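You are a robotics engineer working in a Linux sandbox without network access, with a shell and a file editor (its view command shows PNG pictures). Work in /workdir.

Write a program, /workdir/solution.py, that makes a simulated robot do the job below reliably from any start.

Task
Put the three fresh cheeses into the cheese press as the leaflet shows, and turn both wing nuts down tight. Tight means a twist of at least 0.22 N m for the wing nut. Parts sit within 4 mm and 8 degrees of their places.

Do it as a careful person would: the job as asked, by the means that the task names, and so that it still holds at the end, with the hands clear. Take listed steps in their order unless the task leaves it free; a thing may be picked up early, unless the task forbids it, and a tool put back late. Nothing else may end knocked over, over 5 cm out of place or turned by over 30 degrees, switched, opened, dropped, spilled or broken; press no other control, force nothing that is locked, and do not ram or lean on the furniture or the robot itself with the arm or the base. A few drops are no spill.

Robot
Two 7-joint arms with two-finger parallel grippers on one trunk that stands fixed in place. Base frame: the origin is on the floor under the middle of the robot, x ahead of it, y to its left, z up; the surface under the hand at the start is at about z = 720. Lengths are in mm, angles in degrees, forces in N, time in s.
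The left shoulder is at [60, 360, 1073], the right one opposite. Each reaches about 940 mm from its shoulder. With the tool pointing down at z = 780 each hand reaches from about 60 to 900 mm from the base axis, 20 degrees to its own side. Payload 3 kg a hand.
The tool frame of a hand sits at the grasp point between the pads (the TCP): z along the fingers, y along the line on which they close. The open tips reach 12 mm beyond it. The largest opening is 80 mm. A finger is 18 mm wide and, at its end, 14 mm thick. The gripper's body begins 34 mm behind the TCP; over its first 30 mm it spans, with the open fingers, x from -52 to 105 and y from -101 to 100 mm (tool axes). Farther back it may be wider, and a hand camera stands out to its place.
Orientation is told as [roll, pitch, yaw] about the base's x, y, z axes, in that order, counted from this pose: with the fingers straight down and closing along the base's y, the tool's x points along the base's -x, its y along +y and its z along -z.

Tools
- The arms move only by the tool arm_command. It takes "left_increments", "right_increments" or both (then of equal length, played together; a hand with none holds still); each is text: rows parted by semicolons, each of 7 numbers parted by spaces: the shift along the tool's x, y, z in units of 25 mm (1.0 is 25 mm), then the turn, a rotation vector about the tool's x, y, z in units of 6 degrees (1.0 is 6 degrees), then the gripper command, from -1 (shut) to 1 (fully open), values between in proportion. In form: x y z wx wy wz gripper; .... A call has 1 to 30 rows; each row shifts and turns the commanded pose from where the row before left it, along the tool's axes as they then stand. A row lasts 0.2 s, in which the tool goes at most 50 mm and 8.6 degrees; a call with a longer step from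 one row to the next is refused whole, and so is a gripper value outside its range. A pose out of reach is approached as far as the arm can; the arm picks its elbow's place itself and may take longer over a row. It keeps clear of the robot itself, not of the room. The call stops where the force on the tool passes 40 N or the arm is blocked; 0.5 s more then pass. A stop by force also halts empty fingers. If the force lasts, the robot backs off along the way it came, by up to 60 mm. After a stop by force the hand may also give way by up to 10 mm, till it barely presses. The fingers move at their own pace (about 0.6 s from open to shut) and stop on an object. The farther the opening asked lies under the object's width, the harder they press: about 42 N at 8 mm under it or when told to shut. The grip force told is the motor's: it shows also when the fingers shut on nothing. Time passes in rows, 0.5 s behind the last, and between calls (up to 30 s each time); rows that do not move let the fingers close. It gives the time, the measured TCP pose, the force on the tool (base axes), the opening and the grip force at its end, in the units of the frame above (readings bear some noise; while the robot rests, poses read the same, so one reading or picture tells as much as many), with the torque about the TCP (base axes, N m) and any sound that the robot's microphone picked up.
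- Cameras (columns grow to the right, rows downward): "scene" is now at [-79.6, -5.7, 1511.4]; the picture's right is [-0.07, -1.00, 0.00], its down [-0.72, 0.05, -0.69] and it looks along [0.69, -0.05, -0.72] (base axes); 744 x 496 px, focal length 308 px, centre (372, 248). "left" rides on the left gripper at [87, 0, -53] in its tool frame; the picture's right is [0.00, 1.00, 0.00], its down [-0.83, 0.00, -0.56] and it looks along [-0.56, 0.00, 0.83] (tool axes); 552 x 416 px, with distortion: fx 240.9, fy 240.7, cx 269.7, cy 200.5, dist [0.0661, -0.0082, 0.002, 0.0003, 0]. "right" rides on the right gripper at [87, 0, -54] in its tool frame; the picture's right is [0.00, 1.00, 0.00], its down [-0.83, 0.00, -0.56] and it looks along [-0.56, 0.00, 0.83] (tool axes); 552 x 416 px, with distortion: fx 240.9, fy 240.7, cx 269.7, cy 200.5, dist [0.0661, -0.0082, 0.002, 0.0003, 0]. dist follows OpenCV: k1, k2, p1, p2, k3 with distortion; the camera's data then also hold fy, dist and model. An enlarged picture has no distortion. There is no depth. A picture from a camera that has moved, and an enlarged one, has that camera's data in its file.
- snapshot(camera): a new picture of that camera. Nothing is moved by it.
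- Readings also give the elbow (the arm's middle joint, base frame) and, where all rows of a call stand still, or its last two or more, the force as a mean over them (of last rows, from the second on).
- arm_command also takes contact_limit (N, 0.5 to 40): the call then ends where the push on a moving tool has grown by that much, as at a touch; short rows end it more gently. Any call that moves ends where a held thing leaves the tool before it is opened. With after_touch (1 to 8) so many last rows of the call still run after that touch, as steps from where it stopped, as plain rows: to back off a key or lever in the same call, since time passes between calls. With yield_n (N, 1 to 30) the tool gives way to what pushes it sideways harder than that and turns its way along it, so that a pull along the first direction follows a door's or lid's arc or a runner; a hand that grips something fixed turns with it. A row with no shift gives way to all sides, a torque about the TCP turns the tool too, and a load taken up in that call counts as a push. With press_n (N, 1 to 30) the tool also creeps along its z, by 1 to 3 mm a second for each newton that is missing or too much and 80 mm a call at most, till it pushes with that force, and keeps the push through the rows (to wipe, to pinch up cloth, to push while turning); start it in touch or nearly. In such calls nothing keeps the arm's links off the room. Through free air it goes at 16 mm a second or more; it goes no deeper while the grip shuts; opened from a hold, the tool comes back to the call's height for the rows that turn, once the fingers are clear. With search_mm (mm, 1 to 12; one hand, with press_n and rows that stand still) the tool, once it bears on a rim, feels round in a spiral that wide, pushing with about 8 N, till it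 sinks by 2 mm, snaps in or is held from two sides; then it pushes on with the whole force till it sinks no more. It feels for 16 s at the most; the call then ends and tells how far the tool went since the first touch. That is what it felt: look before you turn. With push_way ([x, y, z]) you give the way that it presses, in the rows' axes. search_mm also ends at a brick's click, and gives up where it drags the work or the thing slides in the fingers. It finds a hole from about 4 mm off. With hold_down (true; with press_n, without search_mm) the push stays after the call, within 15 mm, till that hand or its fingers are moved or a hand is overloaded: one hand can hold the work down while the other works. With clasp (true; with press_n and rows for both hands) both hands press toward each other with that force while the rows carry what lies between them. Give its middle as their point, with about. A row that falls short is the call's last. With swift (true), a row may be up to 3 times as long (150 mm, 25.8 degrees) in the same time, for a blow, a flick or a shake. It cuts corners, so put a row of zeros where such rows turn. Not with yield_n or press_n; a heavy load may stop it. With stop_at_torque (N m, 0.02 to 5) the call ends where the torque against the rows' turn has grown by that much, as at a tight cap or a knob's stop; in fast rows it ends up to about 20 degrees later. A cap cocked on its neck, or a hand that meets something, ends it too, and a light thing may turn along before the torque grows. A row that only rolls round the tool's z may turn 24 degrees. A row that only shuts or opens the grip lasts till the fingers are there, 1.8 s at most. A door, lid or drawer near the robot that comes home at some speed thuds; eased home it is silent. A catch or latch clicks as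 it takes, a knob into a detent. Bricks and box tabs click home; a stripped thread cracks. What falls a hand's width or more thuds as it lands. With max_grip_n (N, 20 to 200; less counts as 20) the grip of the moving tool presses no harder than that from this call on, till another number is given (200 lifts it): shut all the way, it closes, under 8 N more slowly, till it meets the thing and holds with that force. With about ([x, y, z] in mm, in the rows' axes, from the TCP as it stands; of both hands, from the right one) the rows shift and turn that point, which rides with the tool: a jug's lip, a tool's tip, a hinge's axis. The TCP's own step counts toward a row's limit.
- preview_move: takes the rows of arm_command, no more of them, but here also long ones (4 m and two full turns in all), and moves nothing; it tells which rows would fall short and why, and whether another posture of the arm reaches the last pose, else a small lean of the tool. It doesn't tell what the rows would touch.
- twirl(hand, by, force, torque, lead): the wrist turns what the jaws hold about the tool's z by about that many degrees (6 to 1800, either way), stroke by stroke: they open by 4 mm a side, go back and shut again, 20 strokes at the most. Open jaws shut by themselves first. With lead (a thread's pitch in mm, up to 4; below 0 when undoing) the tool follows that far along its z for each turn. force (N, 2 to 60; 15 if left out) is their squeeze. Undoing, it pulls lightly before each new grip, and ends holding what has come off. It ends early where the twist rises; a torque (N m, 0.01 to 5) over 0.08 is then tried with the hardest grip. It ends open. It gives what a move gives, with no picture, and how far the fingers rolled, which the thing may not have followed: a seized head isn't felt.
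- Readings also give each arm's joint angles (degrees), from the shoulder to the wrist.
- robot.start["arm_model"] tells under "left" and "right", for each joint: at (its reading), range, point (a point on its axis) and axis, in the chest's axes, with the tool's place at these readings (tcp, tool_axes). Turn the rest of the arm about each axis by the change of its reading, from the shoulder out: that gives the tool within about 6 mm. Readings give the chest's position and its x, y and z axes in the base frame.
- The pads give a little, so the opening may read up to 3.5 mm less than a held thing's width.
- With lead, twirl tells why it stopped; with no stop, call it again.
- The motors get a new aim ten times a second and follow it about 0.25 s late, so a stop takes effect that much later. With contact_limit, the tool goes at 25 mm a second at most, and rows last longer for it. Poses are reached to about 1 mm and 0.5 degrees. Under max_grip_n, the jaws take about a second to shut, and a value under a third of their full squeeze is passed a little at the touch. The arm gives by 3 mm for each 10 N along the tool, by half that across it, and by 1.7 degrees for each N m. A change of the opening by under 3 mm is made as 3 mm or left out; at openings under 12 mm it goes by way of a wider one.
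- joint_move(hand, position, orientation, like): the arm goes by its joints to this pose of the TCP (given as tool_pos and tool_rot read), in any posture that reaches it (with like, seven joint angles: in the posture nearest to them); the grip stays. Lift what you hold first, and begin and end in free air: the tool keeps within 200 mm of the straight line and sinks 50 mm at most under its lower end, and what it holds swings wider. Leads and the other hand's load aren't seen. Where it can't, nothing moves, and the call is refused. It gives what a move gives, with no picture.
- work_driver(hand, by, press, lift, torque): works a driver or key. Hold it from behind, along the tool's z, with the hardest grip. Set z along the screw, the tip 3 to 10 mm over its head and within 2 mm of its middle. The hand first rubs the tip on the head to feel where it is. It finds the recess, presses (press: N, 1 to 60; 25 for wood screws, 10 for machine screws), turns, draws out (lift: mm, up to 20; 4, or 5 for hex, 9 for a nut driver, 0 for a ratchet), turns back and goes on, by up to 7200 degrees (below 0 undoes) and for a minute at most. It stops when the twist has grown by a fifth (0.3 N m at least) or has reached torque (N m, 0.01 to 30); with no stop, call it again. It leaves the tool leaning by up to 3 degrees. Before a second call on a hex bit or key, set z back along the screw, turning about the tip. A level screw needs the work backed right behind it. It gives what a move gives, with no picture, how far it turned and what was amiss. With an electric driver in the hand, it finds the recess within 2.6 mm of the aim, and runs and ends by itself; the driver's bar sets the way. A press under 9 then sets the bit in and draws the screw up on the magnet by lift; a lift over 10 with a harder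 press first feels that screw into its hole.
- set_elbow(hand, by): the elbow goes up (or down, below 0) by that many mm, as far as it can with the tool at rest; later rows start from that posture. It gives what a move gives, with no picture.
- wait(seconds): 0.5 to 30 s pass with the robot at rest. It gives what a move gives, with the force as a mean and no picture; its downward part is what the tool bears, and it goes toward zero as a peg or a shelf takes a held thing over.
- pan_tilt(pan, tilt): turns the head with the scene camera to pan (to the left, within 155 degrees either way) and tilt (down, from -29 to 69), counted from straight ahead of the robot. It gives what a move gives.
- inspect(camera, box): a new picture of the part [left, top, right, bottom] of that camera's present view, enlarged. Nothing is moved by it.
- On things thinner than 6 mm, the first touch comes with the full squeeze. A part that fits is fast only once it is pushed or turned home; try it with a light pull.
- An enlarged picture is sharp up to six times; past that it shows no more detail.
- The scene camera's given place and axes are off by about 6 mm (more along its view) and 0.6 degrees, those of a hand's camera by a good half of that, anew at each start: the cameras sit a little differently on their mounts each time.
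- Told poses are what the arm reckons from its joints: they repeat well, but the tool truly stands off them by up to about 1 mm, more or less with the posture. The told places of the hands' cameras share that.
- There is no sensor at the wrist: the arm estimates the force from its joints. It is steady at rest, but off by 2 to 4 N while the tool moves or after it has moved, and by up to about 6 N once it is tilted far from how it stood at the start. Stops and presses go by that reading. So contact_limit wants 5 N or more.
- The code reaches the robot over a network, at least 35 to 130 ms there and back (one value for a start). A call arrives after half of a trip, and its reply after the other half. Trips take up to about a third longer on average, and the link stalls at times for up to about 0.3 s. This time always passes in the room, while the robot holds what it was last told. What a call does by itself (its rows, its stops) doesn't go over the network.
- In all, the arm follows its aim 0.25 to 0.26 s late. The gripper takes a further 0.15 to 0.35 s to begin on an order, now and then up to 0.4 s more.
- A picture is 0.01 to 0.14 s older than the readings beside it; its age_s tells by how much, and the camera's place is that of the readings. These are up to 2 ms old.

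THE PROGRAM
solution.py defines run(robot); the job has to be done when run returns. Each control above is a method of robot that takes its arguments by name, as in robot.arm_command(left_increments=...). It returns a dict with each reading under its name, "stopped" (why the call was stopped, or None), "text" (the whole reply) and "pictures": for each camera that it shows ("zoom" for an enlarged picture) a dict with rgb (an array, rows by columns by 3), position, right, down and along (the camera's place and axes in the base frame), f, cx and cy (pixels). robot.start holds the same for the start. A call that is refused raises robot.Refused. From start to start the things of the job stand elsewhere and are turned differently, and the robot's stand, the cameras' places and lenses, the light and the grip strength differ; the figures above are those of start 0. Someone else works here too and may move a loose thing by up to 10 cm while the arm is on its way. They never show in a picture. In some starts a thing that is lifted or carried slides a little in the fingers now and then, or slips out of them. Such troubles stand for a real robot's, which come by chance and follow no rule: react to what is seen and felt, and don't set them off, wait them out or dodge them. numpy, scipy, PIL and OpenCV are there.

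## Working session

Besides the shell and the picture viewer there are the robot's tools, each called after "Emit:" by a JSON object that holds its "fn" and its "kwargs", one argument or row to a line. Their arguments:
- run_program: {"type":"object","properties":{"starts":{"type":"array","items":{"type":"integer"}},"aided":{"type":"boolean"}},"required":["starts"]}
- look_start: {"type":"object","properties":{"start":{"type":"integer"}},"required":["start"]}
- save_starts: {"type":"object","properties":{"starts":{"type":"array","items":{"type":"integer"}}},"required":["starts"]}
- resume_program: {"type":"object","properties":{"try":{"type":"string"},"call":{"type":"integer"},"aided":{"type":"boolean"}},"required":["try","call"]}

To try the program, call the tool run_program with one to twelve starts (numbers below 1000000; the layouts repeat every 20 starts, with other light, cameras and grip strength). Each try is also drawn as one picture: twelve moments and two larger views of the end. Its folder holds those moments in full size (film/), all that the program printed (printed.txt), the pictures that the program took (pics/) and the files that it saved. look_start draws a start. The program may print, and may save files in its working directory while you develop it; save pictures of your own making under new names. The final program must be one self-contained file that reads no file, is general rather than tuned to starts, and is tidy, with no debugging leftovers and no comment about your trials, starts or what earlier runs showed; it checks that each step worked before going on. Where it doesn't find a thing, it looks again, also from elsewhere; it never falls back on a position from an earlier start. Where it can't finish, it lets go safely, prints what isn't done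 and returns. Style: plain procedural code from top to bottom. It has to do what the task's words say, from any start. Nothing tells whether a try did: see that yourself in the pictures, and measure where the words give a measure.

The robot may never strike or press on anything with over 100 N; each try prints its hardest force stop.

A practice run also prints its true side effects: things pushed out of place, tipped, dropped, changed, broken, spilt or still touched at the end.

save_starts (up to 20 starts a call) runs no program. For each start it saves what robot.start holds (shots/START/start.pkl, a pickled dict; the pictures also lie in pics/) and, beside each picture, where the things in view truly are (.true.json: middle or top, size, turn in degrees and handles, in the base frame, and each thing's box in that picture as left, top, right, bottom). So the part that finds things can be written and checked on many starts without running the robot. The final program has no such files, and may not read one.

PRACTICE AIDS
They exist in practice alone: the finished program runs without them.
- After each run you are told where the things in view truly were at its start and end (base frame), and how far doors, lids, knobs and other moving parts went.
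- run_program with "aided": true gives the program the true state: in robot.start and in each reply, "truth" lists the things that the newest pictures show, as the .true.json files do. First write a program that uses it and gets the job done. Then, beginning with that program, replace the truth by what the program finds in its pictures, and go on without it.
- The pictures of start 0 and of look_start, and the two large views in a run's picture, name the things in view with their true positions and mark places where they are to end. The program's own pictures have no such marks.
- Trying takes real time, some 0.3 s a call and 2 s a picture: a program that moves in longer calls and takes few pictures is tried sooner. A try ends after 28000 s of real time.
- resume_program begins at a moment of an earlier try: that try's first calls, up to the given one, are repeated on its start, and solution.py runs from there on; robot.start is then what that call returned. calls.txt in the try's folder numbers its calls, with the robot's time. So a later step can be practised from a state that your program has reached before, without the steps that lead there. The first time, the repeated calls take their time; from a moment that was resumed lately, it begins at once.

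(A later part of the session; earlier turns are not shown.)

```bash
cd /workdir; ls; wc -l src/*.py; cat mk.sh; cat res.sh; cat src/p1_geometry.py src/p2_shapes.py
```

```text
a.png
all.txt
b.png
bak
c.png
dev
m_scene.png
mk.sh
pics
res.sh
runs
shots
solution.py
src
start0
    85 src/dbg.py
    12 src/e_a.py
    16 src/e_b.py
    23 src/e_c.py
    23 src/e_data.py
    45 src/e_g.py
    33 src/e_m.py
    10 src/e_n.py
     4 src/e_r.py
    48 src/e_t.py
    83 src/p1_geometry.py
   225 src/p2_shapes.py
   265 src/p3_motion.py
   276 src/p4_vision.py
   302 src/p5_find.py
   388 src/p6_handle.py
   177 src/p7_steps.py
   151 src/p8_nuts.py
    79 src/p9_main.py
  2245 total
#!/bin/bash
# mk.sh [extra files]: builds solution.py from the parts plus the given extras
cd /workdir/src; python3 - p[0-9]*.py "$@" <<'X'
import sys,ast
s='\n\n\n'.join(open(f).read().strip('\n') for f in sys.argv[1:])+'\n'
ast.parse(s); open('/workdir/solution.py','w').write(s)
X
#!/bin/bash
# res.sh RUN STATE "first step" [count]: builds a resume build
cat > /workdir/src/e_r.py <<X
begin=lambda robot: restore(robot,'/workdir/runs/$1/$2.pkl')
_plan=plan
def plan():
    s=_plan(); i=[k for k,(n,_) in enumerate(s) if '$3' in n][0]; return s[i:i+${4:-99}]
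X
/workdir/mk.sh dbg.py e_m.py e_r.py
"""Fills the cheese press as its leaflet shows and turns both wing nuts down tight.

Poses are 4 x 4 matrices in the base frame; lengths are in mm and angles in degrees.
Every thing is found by fitting the edges of its shape to the cameras' pictures.
"""
from functools import lru_cache, partial
from itertools import product
from types import SimpleNamespace

import cv2
import numpy as np
from numpy.linalg import inv, norm
from scipy.spatial.transform import Rotation

X, Y, Z = np.eye(3)
DOWN = np.diag([-1.0, 1.0, -1.0, 1.0])
HANDS = ("left", "right")
SIDE = {"left": 1, "right": -1}
OTHER = {"left": "right", "right": "left"}

world = SimpleNamespace()


class Trouble(Exception):
    """A step did not work out."""


# ---------------------------------------------------------------- poses

def unit(vector):
    return vector / np.maximum(norm(vector, axis=-1, keepdims=True), 1e-9)


def shift(offset):
    pose = np.eye(4)
    pose[:3, 3] = offset
    return pose


def turn(vector):
    """The rotation about a vector by as many degrees as it is long."""
    pose = np.eye(4)
    pose[:3, :3] = cv2.Rodrigues(np.radians(vector))[0]
    return pose


def turn_about(point, vector):
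    return shift(point) @ turn(vector) @ shift(-point)


def turn_of(pose):
    return Rotation.from_matrix(pose[:3, :3]).as_rotvec(degrees=True)


def turn_between(start, end):
    """The shortest rotation vector that takes one direction to another."""
    (a, b, c), (x, y, z) = start, end
    axis = np.array([b * z - c * y, c * x - a * z, a * y - b * x])
    sine = np.sqrt(axis @ axis)
    return axis * (np.degrees(np.arctan2(sine, start @ end)) / max(sine, 1e-9))


def apply(pose, points):
    return np.asarray(points, float) @ pose[:3, :3].T + pose[:3, 3]


def heading(vector):
    return np.degrees(np.arctan2(vector[1], vector[0]))


def bearing(degrees):
    return turn(degrees * Z)[:3, 0]


def wrap(degrees, period=360):
    return (degrees + period / 2) % period - period / 2


def lean(pose):
    """How far the pose's z axis is off the upright."""
    return np.degrees(np.arctan2(np.hypot(pose[0, 2], pose[1, 2]), pose[2, 2]))


# ---------------------------------------------------------------- shapes
# A shape's origin is the middle of its foot. Its edges are rows of a point and a direction,
# as seen from an eye; its gap tells how far points lie outside it.

RECESSES = (-78.0, 0.0, 78.0)
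RODS = (-128.0, 128.0)
RECESS_FLOOR, BED_TOP, BEAM_SEAT, NUT_SEAT, ROD_TOP = 26.0, 32.0, 112.0, 130.0, 144.0
MOULD_FLOOR = 4.0
SEAT = {"mould": RECESS_FLOOR, "cheese": 30.0, "follower": 70.0}
HEIGHT = {"mould": 62.0, "cheese": 40.0, "follower": 42.0, "beam": 18.0, "nut": 22.0,
          "bed": BED_TOP, "rods": ROD_TOP, "board": 10.0, "leaflet": 265.0}
RADIUS = {"mould": 43.0, "cheese": 33.0, "follower": 34.0, "beam": 150.0, "nut": 24.0,
          "bed": 185.0, "board": 440.0, "leaflet": 270.0}
GIRTH = {"mould": 30.0, "cheese": 25.5, "follower": 26.0, "nut": 9.5}
WING = np.array([(8.6, 2.7), (17, 5), (21, 14), (19, 22), (12.2, 22), (7.2, 11)])
WING_HALF = 1.8
BOARD_BOXES = np.array([[-112, -425, -20, 112, 425, 10], [-100, -415, 0, -10, -161, 12],
                        [-100, -90, 0, -44, -80, 22], [-100, 80, 0, -44, 90, 22],
                        [52, -283, 0, 58, -277, 20], [52, -373, 0, 58, -367, 20]], float).reshape(-1, 2, 3)
FINGER_EDGES = np.array([
    [8.95, 9.45, 9.5, 9.16, 9.45, -5.55], [8.74, 14.51, 8.88, 9.15, 14.43, -6.0],
    [8.71, 8.03, -6.19, -9.17, 8.05, -6.17], [9.44, 7.86, -6.24, 10.22, 17.63, -22.44],
    [-8.92, 7.95, -6.03, -9.52, 16.2, -21.02], [9.19, 15.61, -6.04, 10.58, 24.0, -20.81],
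    [8.54, 2.01, 9.62, 8.68, 12.5, 9.78], [8.74, 1.0, -5.55, 8.73, 7.0, -5.57],
    [-9.01, 2.01, -5.49, -9.07, 7.0, -5.6]]).reshape(-1, 2, 3)
FINGER_BOXES = np.array([[-9, 0, -6, 9, 14, 12], [-10, 4, -14, 10, 20, -6],
                         [-11, 10, -34, 11, 27, -14]], float).reshape(-1, 2, 3)
BODY_BOXES = np.array([[-19, -101, -110, 19, 101, -34], [-52, -17, -81, -19, 17, -44],
                       [75, -15, -83, 109, 15, -50], [19, -8, -100, 80, 8, -68],
                       [-42, -42, -260, 42, 42, -110]], float).reshape(-1, 2, 3)
FOREARM_BOXES = np.array([[-48, 0, -50, 53, 130, 50], [-160, 0, -50, -48, 103, 50]], float).reshape(-1, 2, 3)


def ring(radius, z, y=0.0, spacing=3.5):
    angle = np.linspace(0, 2 * np.pi, max(12, int(2 * np.pi * radius / spacing)), endpoint=False)
    cos, sin, zero = np.cos(angle), np.sin(angle), 0 * angle
    return np.c_[radius * cos, y + radius * sin, z + zero, -sin, cos, zero]


def line(start, end, spacing=3.5):
    start, along = np.array(start, float), np.subtract(end, start)
    count = max(2, int(norm(along) / spacing))
    share = (np.arange(count)[:, None] + 0.8) / (count + 0.6)
    return np.c_[start + share * along, np.tile(unit(along), (count, 1))]


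def flanks(eye, radius, low, high, y=0.0, spacing=3.5):
    """The two outlines of an upright cylinder."""
    sight = eye[:2] - (0, y)
    half = np.arccos(min(1.0, radius / max(norm(sight), 1e-6)))
    feet = [(radius * np.cos(a), y + radius * np.sin(a))
            for a in np.arctan2(sight[1], sight[0]) + np.array([half, -half])]
    return np.vstack([line((*foot, low), (*foot, high), spacing) for foot in feet])


def outline(corners, spacing):
    return np.vstack([line(a, b, spacing) for a, b in zip(corners, np.roll(corners, -1, axis=0))])


def block_edges(half_x, half_y, height, long_spacing, short_spacing):
    corners = np.array([(1, 1, 0), (-1, 1, 0), (-1, -1, 0), (1, -1, 0)]) * (half_x, half_y, 0)
    edges = [line(corners[i - 1] + z * Z, corners[i] + z * Z, short_spacing if i % 2 else long_spacing)
             for i in range(4) for z in (0, height)]
    return np.vstack(edges + [line(corner, corner + height * Z) for corner in corners])


@lru_cache(maxsize=None)
def fixed_edges(kind):
    """The edges of a shape that are the same from every side."""
    if kind == "mould":
        edges = [ring(30, 62), ring(26.6, 62), ring(26.6, MOULD_FLOOR), ring(30, 3)]
    elif kind == "cheese":
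        edges = [ring(22.5, 40), ring(25.5, 36), ring(25.5, 4), ring(22.5, 0)]
    elif kind == "follower":
        edges = [ring(26, 10), ring(26, 3), ring(12, 10), ring(12, 41, spacing=2), ring(11, 42)]
    elif kind == "beam":
        edges = [block_edges(16, 148, 18, 10, 2.5)] + [ring(4.9, z, y, 1.1) for y in RODS for z in (0, 18)]
    elif kind == "rods":
        edges = [ring(radius, z, y, 0.8) for y in RODS for radius, z in ((2.9, ROD_TOP), (4, ROD_TOP - 1.3))]
    elif kind == "bed":
        edges = [block_edges(48, 148, BED_TOP, 4, 4)] + [ring(31, BED_TOP, y) for y in RECESSES]
    elif kind == "nut":
        edges = [ring(radius, z, spacing=2) for radius in (9, 4.3) for z in (0, 11)]
        edges += [outline([(side * x, face * WING_HALF, z) for x, z in WING], 2)
                  for side in (1, -1) for face in (1, -1)]
    elif kind == "board":
        edges = [outline([(112, 425, 10), (-112, 425, 10), (-112, -425, 10), (112, -425, 10)], 8)]
    else:
        foot, up = np.array([-96.0, 0, 0]), np.array([138.0, 0, 265]) / 300
        edges = [line(foot + h * up - 200 * Y, foot + h * up + 200 * Y, 10) for h in (0, 10, 141, 273, 300)]
        edges += [line(foot + y * Y, foot + y * Y + 273 * up, 10) for y in (-210, -100, 0, 100, 210)]
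    return np.vstack(edges)


def shape_edges(kind, eye):
    """The fixed edges of a shape, and the outlines of its round parts."""
    edges = [fixed_edges(kind)]
    if kind == "mould":
        edges += [flanks(eye, 30, 3, 62)]
    elif kind == "cheese":
        edges += [flanks(eye, 25.5, 4, 36)]
    elif kind == "follower":
        edges += [flanks(eye, 12, 10, 41, spacing=2.5), flanks(eye, 26, 3, 10)]
    elif kind == "nut":
        edges += [flanks(eye, 9, 0, 11, spacing=1.5)]
    elif kind == "bed":
        edges += [flanks(eye, 4, BED_TOP + 10, ROD_TOP - 2, y) for y in RODS]
    elif kind == "rods":
        edges += [flanks(eye, 4, ROD_TOP - 40, ROD_TOP - 1.3, y, 2) for y in RODS]
    return np.vstack(edges)


def box_gap(points, low, high):
    x, y, z = (np.maximum(low[i] - points[..., i], points[..., i] - high[i]) for i in range(3))
    outside = np.sqrt(np.maximum(x, 0) ** 2 + np.maximum(y, 0) ** 2 + np.maximum(z, 0) ** 2)
    return outside + np.minimum(np.maximum(np.maximum(x, y), z), 0)


def round_gap(points, heights, radii, y=0.0):
    z = points[..., 2]
    out = np.hypot(points[..., 0], points[..., 1] - y) - np.interp(z, heights, radii)
    up = np.maximum(heights[0] - z, z - heights[-1])
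    return np.hypot(np.maximum(out, 0), np.maximum(up, 0)) + np.minimum(np.maximum(out, up), 0)


def shape_gap(kind, points):
    if kind == "mould":
        return np.maximum(round_gap(points, (0, 3, 62), (28, 30, 30)),
                          -round_gap(points, (MOULD_FLOOR, 99), (26.6, 26.6)))
    if kind == "cheese":
        return round_gap(points, (0, 4, 36, 40), (22.5, 25.5, 25.5, 22.5))
    if kind == "follower":
        return np.minimum(round_gap(points, (0, 3, 10), (24, 26, 26)),
                          round_gap(points, (5, 41, 42), (12, 12, 11)))
    if kind == "board":
        return np.min([box_gap(points, *box) for box in BOARD_BOXES], axis=0)
    half = np.abs(points * (1, 1, 0)) + points * Z
    if kind == "beam":
        return np.maximum(box_gap(half, (-16, -148, 0), (16, 148, 18)),
                          -round_gap(half, (-9, 27), (4.9, 4.9), RODS[1]))
    if kind == "bed":
        gap = box_gap(half, (-48, -148, 0), (48, 148, BED_TOP))
        for y in RECESSES[1:]:
            gap = np.maximum(gap, -round_gap(half, (RECESS_FLOOR, 60), (31, 31), y))
        return np.minimum(gap, shape_gap("rods", points))
    if kind == "rods":
        return round_gap(half, (0, ROD_TOP - 1.3, ROD_TOP), (4, 4, 2.9), RODS[1])
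    if kind == "nut":
        sides = unit(np.roll(WING, -1, axis=0) - WING) @ [[0, -1], [1, 0]]
        wing = (half[..., ::2] @ sides.T - (sides * WING).sum(1)).max(-1)
        hub = np.maximum(round_gap(half, (0, 11), (9, 9)), -round_gap(half, (-9, 20), (4.3, 4.3)))
        return np.minimum(hub, np.maximum(wing, half[..., 1] - WING_HALF))
    face = (points - (-96, 0, 0)) @ unit(np.array([-265.0, 0, 138]))
    return np.maximum(face, box_gap(points, (-96, -210, 0), (96, 210, 265)))


@lru_cache(maxsize=None)
def inner_points(kind):
    """Points spread through the inside of a shape."""
    edges = fixed_edges(kind)[:, :3]
    points = np.random.default_rng(0).uniform(edges.min(0), edges.max(0), (8000, 3))
    if kind == "nut":
        points[::2, 1] /= 9
    return points[shape_gap(kind, points) < -0.7][:150]


def finger_boxes(width):
    boxes = FINGER_BOXES + (0, width / 2, 0)
    return np.concatenate([boxes, np.sort(boxes * (1, -1, 1), axis=1)])


def finger_edges(width):
    return np.vstack([line(*(ends + width / 2 * Y) * (1, side, 1), 1.5)
                      for ends in FINGER_EDGES for side in (1, -1)])


def box_skin(boxes, spacing):
    """Points that cover the faces of boxes."""
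    skins = []
    for low, high in boxes:
        ticks = [np.linspace(a, b, int(np.ceil((b - a) / spacing)) + 1) for a, b in zip(low, high)]
        grid = np.stack(np.meshgrid(*ticks), axis=-1).reshape(-1, 3)
        skins.append(grid[(np.isclose(grid, low) | np.isclose(grid, high)).any(1)])
    return np.vstack(skins)


@lru_cache(maxsize=None)
def hand_skin(width):
    """Points on the fingers, and points on the rest of the hand."""
    fingers = finger_boxes(width)
    tips = fingers[:, 0, 2] >= -6
    return (np.vstack([box_skin(fingers[tips], 4), box_skin(fingers[~tips], 9)]),
            np.vstack([box_skin(BODY_BOXES[:-1], 10), box_skin(BODY_BOXES[-1:], 25)]))


FOREARM_SKIN = box_skin(FOREARM_BOXES, 20)


def make_thing(kind, pose):
    return SimpleNamespace(kind=kind, pose=pose, placed=False, hand=None, grasp=None)


def middle(kind, pose):
    return apply(pose, HEIGHT[kind] / 2 * Z)


def gap_to(thing, points):
    return shape_gap(thing.kind, apply(inv(thing.pose), points))


def things_of(kind, placed=None):
    return [thing for thing in world.things if thing.kind == kind and placed in (None, thing.placed)]


def the(kind):
    return things_of(kind)[0]


def lose(thing, why):
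    """Forgets where a thing is, so that it is looked for anew."""
    world.things = [other for other in world.things if other is not thing]
    world.lost_at = middle(thing.kind, thing.pose)
    raise Trouble(why)
```

```bash
cd /workdir; cat src/p6_handle.py
```

```text
# ---------------------------------------------------------------- choosing a grip
# A hold is the tool's pose in the frame of a part. A place is a seat on a base thing.

OPEN_BY, LET_GO_BY, STAND_OFF = 15, 10, 70
ACROSS = turn(-90 * Z) @ DOWN
HUB = turn(-22.5 * Z) @ shift(15 * Z) @ DOWN


def make_place(base, offset, entry=0.0, floor=0.0, spin_step=15):
    """Above the seat, the part first meets the base at entry, and the fingers have to stay over floor."""
    return SimpleNamespace(base=base, offset=offset, entry=entry, floor=floor, spin_step=spin_step)


def seat(place):
    return place.base.pose @ place.offset


def cheapest_first(options):
    return sorted((option for option in options if np.isfinite(option[0])), key=lambda option: option[0])


def both_ways(*angles):
    return sorted({side * angle for angle in angles for side in (1, -1)})


def tip_holds(nut, skew, tilt):
    """The best few holds across the wings' tips from one direction.

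    The pads clear the ground, and they cover both tips even if the nut lies a few millimetres off.
    """
    frame = shift(14 * Z) @ turn(skew * Z) @ turn(tilt * X) @ ACROSS
    if 180 - lean(nut.pose @ frame) > STEEPEST:
        return []
    errors, found = np.linspace(-5, 5, 21), []
    tips = 14 * Z + np.outer((1, -1), (21, np.clip(skew / 4, -WING_HALF, WING_HALF), 0))
    tips = tips[:, None] + np.outer(errors, unit(np.cross(frame[:3, 1], nut.pose[2, :3])))
    for x, z in product(both_ways(0, 2, 4, 6), np.arange(1, 11, 0.4)):
        hold = frame @ shift((-x, 0, -z))
        along, _, deep = apply(inv(hold), tips).T
        margins = np.min([9.5 - abs(along), deep + 6, 12 - deep], axis=(0, 2))
        leeway = abs(errors[margins < 1]).min(initial=6)
        if leeway >= 3 and gaps_around(apply(nut.pose @ hold, hand_skin(40 + OPEN_BY)[0]), [nut]).min() > 0.4:
            found.append((abs(skew) / 20 + 6 * np.exp(-margins / 1.5).mean(), hold, 40))
    return cheapest_first(found)[:12:3]


def nut_holds(nut):
    """Holds across the hub from its foot, across the wings' tips, on the hub's faces, and on one wing."""
    found = [(2.0, turn(tilt * Y) @ shift(4 * Z) @ DOWN, 18) for tilt in both_ways(160, 180)]
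    up = nut.pose[2, :3]
    roll = np.clip(wrap(heading(up) - 90, 180), -24, 24) * (40 < lean(nut.pose) < 140)
    for skew in {round(roll), round(roll / 2)}:
        for tilt in both_ways(0, 20, 35, 45, 55, 67, 78, 84, 90, 115, 135, 160, 180):
            found += tip_holds(nut, skew, tilt)
    for face, roll, skew in product((90, -90), both_ways(0, 10, 15, 20, 25), both_ways(0, 4, 8, 12, 16)):
        frame = shift(5.5 * Z) @ turn(roll * Z) @ turn((face + skew) * X) @ DOWN
        found += [(0.7 + abs(roll) / 25 + abs(skew) / 12, frame @ shift(-max(14.6, 13.9 + abs(roll) / 9) * Z), 11)]
    for end, tilt in product((1, -1), (-20, 0, 20, 40, 60, 90, 120)):
        frame = shift((16 * end, 0, 16 - max(tilt, 0) / 25)) @ turn(end * tilt * Y) @ DOWN
        found += [(1.0, frame @ shift((-3 * end * (tilt > 100), 0, -8)), 2 * WING_HALF)]
    return [option for option in found if up @ option[1][:3, 2] < -0.45]


def holds(thing, final):
    """The ways to hold a part, as (drawback, hold, width): those that bring it to its seat, or all."""
    if thing.kind == "nut":
        return [(0, HUB, 17)] if final else nut_holds(thing)
    if thing.kind == "beam":
        ways = product(both_ways(0, 47, 100, 120, 135), both_ways(0, 6, 12, 18), (5.5, 14.5))
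        return [(abs(slant) / 10 + abs(y) / 120 + up / 5, shift((0, y, 9)) @ turn(slant * Y) @ shift(up * Z) @ ACROSS,
                 32 + abs(slant) // 6) for y, slant, up in ([(47, 0, 5.5)] if final else ways)]
    width, heights = {"mould": (60, (52, 40)), "cheese": (51, (37, 27)), "follower": (24, (35, 28))}[thing.kind]
    ways = [(height, tilt, width) for height in heights for tilt in (0, 12, 25, 40, 55)]
    if not final:
        ways += [(heights[1], tilt, width) for tilt in (70, 90)]
        ways += [(15 if thing.kind == "mould" else 5, tilt, 2 * GIRTH[thing.kind]) for tilt in (115, 135, 160)]
    return [(tilt / 80 + 0.8 * (height < heights[0]), shift(height * Z) @ turn(tip * Y) @ DOWN, width)
            for height, tilt, width in ways for tip in both_ways(tilt)]


def release_pose(place, hold, width):
    """Where the tool lets go of a part: as near to its seat as the fingers get."""
    pose = seat(place) @ hold
    lowest = apply(pose, hand_skin(round(width + LET_GO_BY))[0])[:, 2].min() - seat(place)[2, 3]
    return shift(max(0, place.floor - lowest) * Z) @ pose


def put_cost(hand, place, hold, width, ignore):
    """The cost of the pose in which a part is let go; it is higher where something blocks the camera's sight."""
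    pose = release_pose(place, hold, width)
    cost = pose_cost(hand, pose, width + LET_GO_BY, ignore) + abs(wrap(lean(place.offset), 90)) / 25
    if np.isfinite(cost) and place.base.kind != "board":
        sight = apply(pose, np.linspace(0.4, 0.9, 9)[:, None] * world.mount[hand][:3, 3])
        cost += 1.5 * np.exp(-max(0, gaps_around(sight, ignore).min()) / 8)
    return cost


def ways_to_put(hand, hold, width, places, ignore=()):
    """(cost, place, hold) for each way to bring a part with this hold to one of the places."""
    spun = [(place, turn(spin * Z) @ hold) for place in places for spin in range(0, 360, place.spin_step)]
    return cheapest_first((put_cost(hand, place, hold, width, ignore), place, hold) for place, hold in spun)


def ways_to_pick(hand, thing, hold, width):
    if thing.kind == "nut":
        spun = [hold, hold @ turn(180 * Z)]
    else:
        spun = [turn(spin * Z) @ hold for spin in range(0, 360, 180 if thing.kind == "beam" else 15)]
    return cheapest_first((pose_cost(hand, thing.pose @ hold, width + OPEN_BY, [thing]), hold) for hold in spun)


def clear_approach(hand, thing, hold, width):
    """Whether the fingers have room on their way to a part, and to close on it."""
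    pose = thing.pose @ hold
    return (gaps_around(apply(pose, hand_skin(round(width))[0]), [thing]).min() > -1
            and all(np.isfinite(pose_cost(hand, pose @ shift(-back * Z), width + OPEN_BY, [thing]))
                    for back in np.linspace(15, STAND_OFF, 4)))


def choose(things, places):
    """The easiest (hand, thing, hold, width) with which one of the things gets to one of the places, or None."""
    starts, options = [], []
    for thing in things if places else ():
        for (drawback, hold, width), hand in product(holds(thing, places[0].base.kind != "board"), HANDS):
            starts += [(drawback + cost, hand, thing, spun, width)
                       for cost, spun in ways_to_pick(hand, thing, hold, width)[:3]]
    for cost, hand, thing, hold, width in cheapest_first(starts)[:300]:
        if len(options) < 16 and clear_approach(hand, thing, hold, width):
            options = cheapest_first(options + [
                (cost + more, release_pose(place, last, width), hand, thing, hold, width)
                for more, place, last in ways_to_put(hand, hold, width, places, [thing])[:1]])
    for _, release, hand, thing, hold, width in options:
        pose = thing.pose @ hold
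        park(OTHER[hand])
        if in_reach(hand, [shift(120 * Z) @ pose, pose, shift(120 * Z) @ release, release]):
            return hand, thing, hold, width
    return None


# ---------------------------------------------------------------- picking and putting

def squeeze_gently(hand, width):
    """Holds a cheese with a few newtons, so that it keeps no dent."""
    asked = width - 1.4
    for attempt in range(3):
        if attempt:
            set_jaws(hand, width + 4)
        set_jaws(hand, asked)
        squeeze = command("wait", seconds=0.8)[hand + "_finger_force"]
        if squeeze > 2.8:
            break
        asked -= (4 - squeeze) / 4.5


def grip(hand, thing, width):
    """Shuts the fingers on a part, and notes how it then sits between them."""
    if thing.kind == "cheese":
        squeeze_gently(hand, width)
    else:
        set_jaws(hand, 0, 35)
        command("wait", seconds=0.8)
    if abs(opening(hand) - width) > 6 or not squeezing(hand):
        set_jaws(hand, width + OPEN_BY)
        move(hand, tool(hand) @ shift(-STAND_OFF * Z), 12)
        lose(thing, f"the fingers have missed the {thing.kind}")
    grasp = inv(tool(hand)) @ thing.pose
    if abs(grasp[1, 2]) < 0.1:
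        grasp = turn_about(apply(grasp, HEIGHT[thing.kind] / 2 * Z),
                           turn_between(grasp[:3, 2], unit(grasp[:3, 2] * (1, 0, 1)))) @ grasp
        grasp[1, 3] = 0
    thing.hand, thing.grasp = hand, grasp


def fit_load(hand, views):
    """Measures how the held part sits in the fingers."""
    load, frame, fits = load_of(hand), tool(hand), []
    loose = load.kind == "nut" and abs(load.grasp[1, 1]) < 0.8
    spread = (2, 1, 2, 6, 6, 6) if loose else (2, 0.3, 2, 0.5, 4, 0.5)
    slips = [*product((0, 5, -5, 10, 16, 22), (0, 10, -10)), *product((0, 7, 14), both_ways(25, 40, 55, 70, 85))]
    for sag, swing in slips:
        start = frame @ turn(swing * Y) @ inv(frame) @ shift(-sag * Z) @ frame @ load.grasp
        if abs(swing) > 10:
            start, _ = refine(load.kind, start, views, np.multiply(spread, 2), [load], COARSE, frame)
        fits.append(refine(load.kind, start, views, spread, [load], axes=frame))
        if fits[0][1] > 0.6 or abs(swing) > 10 and best(fits)[1] > 0.55:
            break
    pose, score = max(fits, key=lambda fit: fit[1] - min(norm((fit[0] - load.pose)[:3, 3]), 20) / 100)
    if score > 0.45:
        load.pose, load.grasp = pose, inv(frame) @ pose
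    return score


def look_at_load(hand):
    load = load_of(hand)
    if load.kind == "beam":
        views = [picture_of(hand, apply(tool(hand), (x, 0, -4)), radius) for x, radius in ((80, 16), (30, 200))]
    else:
        views = [picture_of(hand, middle(load.kind, load.pose) - 10 * Z, RADIUS[load.kind] + 15)]
    return views[0], fit_load(hand, views)


def still_fits(hand, thing, hold):
    """Looks at a part from where the hand stands; returns whether the hold is still good for it."""
    expected = thing.pose @ hold
    examine(thing, [picture_of(hand, middle(thing.kind, thing.pose), RADIUS[thing.kind] + 20)])
    change = inv(expected) @ thing.pose @ hold
    return (norm(change[:3, 3]) < 10 and norm(turn_of(change)) < 8
            and np.isfinite(pose_cost(hand, thing.pose @ hold, opening(hand), [thing], -0.7)))


def reach_for(hand, thing, pose):
    """Brings the open fingers around a part; for a wing tip on the ground, they feel their way down."""
    lowered = apply(shift(-2 * Z) @ pose, hand_skin(round(opening(hand)))[0])
    grazing = thing.kind == "nut" and opening(hand) > 45 and gaps_around(lowered, [thing]).min() < 0
    pose = shift(3 * grazing * Z) @ pose
    settle(hand, pose @ shift(-25 * Z))
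    if move(hand, pose, 2.5, contact_limit=6):
        if norm((tool(hand) - pose)[:3, 3]) > 3.5:
            move(hand, pose @ shift(-STAND_OFF * Z), 15)
            lose(thing, f"the fingers meet something on their way to the {thing.kind}")
        move(hand, shift(0.6 * Z) @ tool(hand))
    if grazing:
        move(hand, shift(-5.5 * Z) @ pose, 0.8, contact_limit=6)


def pick(things, places):
    """Lifts the thing that is easiest to bring to one of the places; returns the hand, or None if none is."""
    for _ in range(4):
        choice = choose(things, places)
        if choice is None:
            return None
        hand, thing, hold, width = choice
        set_jaws(hand, width + OPEN_BY)
        travel(hand, thing.pose @ hold @ shift(-STAND_OFF * Z))
        if still_fits(hand, thing, hold):
            move(hand, thing.pose @ hold @ shift(-26 * Z), 15)
            if still_fits(hand, thing, hold):
                break
            move(hand, tool(hand) @ shift((26 - STAND_OFF) * Z), 15)
    else:
        raise Trouble(f"the {thing.kind} is seen differently at each look")
    reach_for(hand, thing, thing.pose @ hold)
    grip(hand, thing, width)
    move(hand, shift(25 * Z) @ tool(hand), 8)
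    check_load(hand)
    look_at_load(hand)
    return hand


def fit_base(base, view):
    """Corrects the place of the bed or a mould by a close picture."""
    starts = [base.pose, slide(base.kind, [base.pose], view, 8)[0][1]]
    pose, score = best(refine(base.kind, start, [view], level(2, 0.05), [base]) for start in starts)
    if score < 0.2:
        raise Trouble(f"the {base.kind} is not where it was")
    if score > 0.6 or score > 0.45 and norm((pose - base.pose)[:3, 3]) < 2.5:
        base.pose = pose


def fit_rods(views, spread):
    """Corrects the place of the bed by close pictures of its rods; returns whether they show them well."""
    bed = the("bed")
    starts = [bed.pose] + [shift(2.5 * bearing(way)) @ bed.pose for way in range(0, 360, 60)]
    fits = [refine("rods", start, views, spread, [bed]) for start in starts]
    pose, score = fits[0] if fits[0][1] > 0.55 else best(fits)
    if score > 0.5:
        move_bed(shift((bed.pose - pose)[2, 3] * Z) @ pose)
    return score > 0.5


def line_up(hand, place, hold):
    """Holds the part just over its place; returns the pose in which to let go of it."""
    load = load_of(hand)
    spin = hold @ load.grasp

    def poses():
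        held = spin @ inv(load.grasp)
        return shift((place.entry + 9) * Z) @ seat(place) @ held, release_pose(place, held, opening(hand))

    if place.base.kind == "bed" and load.kind == "beam":
        travel(hand, shift(place.base.pose[:3, :3] @ (-40, 0, -26)) @ poses()[0])
        views = [picture_of(hand, apply(place.base.pose, (0, y, ROD_TOP - 8)), 14) for y in RODS]
        if not fit_rods(views, (2, 2, 1, 0.001, 0.001, 0.5)):
            raise Trouble("the rods are not where they were")
        move(hand, shift(28 * Z) @ tool(hand), 10)
    if place.base.kind == "bed" and load.kind == "nut":
        travel(hand, shift(14 * Z) @ poses()[0])
        if not fit_rods([picture_of(hand, apply(seat(place), place.entry * Z), 25)], level(2, 0.001)):
            raise Trouble("the rod is not where it was")
    travel(hand, poses()[0])
    for _ in range(3):
        view, score = look_at_load(hand)
        if norm(turn_of(inv(tool(hand)) @ poses()[0])) > 25 or score < 0.35 and place.base.kind != "board":
            raise Trouble(f"the {load.kind} has shifted in the fingers")
        if place.base.kind == "board":
            return poses()[1]
        if load.kind in ("beam", "nut"):
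            fit_rods([view], level(1, 0.001))
        else:
            fit_base(place.base, view)
        hover, release = poses()
        change = inv(tool(hand)) @ hover
        settle(hand, hover)
        if norm(change[:3, 3]) < 2 and norm(turn_of(change)) < 2:
            break
    return release


def let_go(hand):
    load_of(hand).hand = None
    set_jaws(hand, min(80, opening(hand) + LET_GO_BY))
    command("wait", seconds=0.5)
    move(hand, shift(60 * Z) @ tool(hand), 12)


def way_to(hand, places):
    """The easiest (place, hold) that the arm reaches with what it holds, or None."""
    for _, place, hold in ways_to_put(hand, inv(load_of(hand).grasp), opening(hand), places)[:12]:
        hover = shift((place.entry + 9) * Z) @ seat(place) @ hold
        if in_reach(hand, route(hand, hover) + [release_pose(place, hold, opening(hand))]):
            return place, hold
    return None


def put(hand, places):
    """Lowers the held part onto the easiest of the places and lets go; returns whether it has."""
    load = load_of(hand)
    for _ in range(3):
        way = way_to(hand, places)
        if way is None:
            break
        release = line_up(hand, *way)
        hover, expected = tool(hand), release @ load.grasp
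        move(hand, release, 2.5, contact_limit=7)
        check_load(hand)
        if way[0].base.kind != "board":
            look_at_load(hand)
        if way[0].base.kind == "board" or load.pose[2, 3] - expected[2, 3] < 3.5:
            let_go(hand)
            load.pose = respin(load.kind, seat(way[0]), load.pose)
            return True
        move(hand, hover, 5)
    return False


def free_spots(thing):
    """The best few free spots, in the board's frame: roomy ones that both hands reach."""
    board, spots = the("board"), []
    rows = (-160,) if thing.kind == "beam" else (-150, -70, 0, 70) if thing.kind == "nut" else (-70, -35, 0, 35, 70)
    foot = (fixed_edges("beam") if thing.kind == "beam" else ring(30, 0))[:, :3] * (1, 1, 0)
    for x, y in product(rows, range(-380, 381, 20)):
        offset = shift((x, y, 0 if x < -140 else 12 if x < 20 and y < -130 else 10))
        pose = board.pose @ offset
        points = apply(pose, foot + 6 * Z)
        room = gaps_around(points + 12 * Z, [thing, board])[1:].min(initial=40)
        if gaps_around(points, [thing]).min() > 3 and room > 12 and norm((pose - thing.pose)[:2, 3]) > 15:
            far = max(norm(pose[:2, 3] - SHOULDER[hand][:2]) for hand in HANDS)
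            spots.append((far / 5 - min(room, 40), offset))
    return [offset for _, offset in cheapest_first(spots)[:12:4]]


def standing_places(thing):
    """Free places for a part to stand; it may be set down a little tipped, and then drops onto its foot."""
    board, spots = the("board"), free_spots(thing)
    if thing.kind == "beam":
        return [make_place(board, spot, floor=2, spin_step=180) for spot in spots]
    girth, tips = GIRTH[thing.kind], (0, 12, 24) + (33,) * (thing.kind == "nut")
    return [make_place(board, spot @ shift(girth * np.sin(np.radians(tip)) * Z) @ turn(tip * Y), floor=2 - tip / 3)
            for spot, tip in product(spots, tips)]


def lying_places(thing, tips=(90, 120)):
    """Free places for a part to lie, tipped over toward the robot."""
    places, kind = [], thing.kind
    for spot, yaw, tip in product(free_spots(thing)[:2], (-120, -90, -60), tips if kind in PARTS else ()):
        tipped = turn(yaw * Z) @ turn(tip * X) @ shift(-HEIGHT[kind] / 3 * Z)
        lying = shift((-1 - apply(tipped, fixed_edges(kind)[:, :3])[:, 2].min()) * Z) @ tipped
        places.append(make_place(the("board"), spot @ lying, 0, 2 - lying[2, 3], 180 if kind == "nut" else 15))
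    return places


def places_aside(thing):
    """The places to set a part down in, from the best way for it to rest to the worst."""
    yield standing_places(thing)
    yield lying_places(thing)
    yield lying_places(thing, (180,))
```

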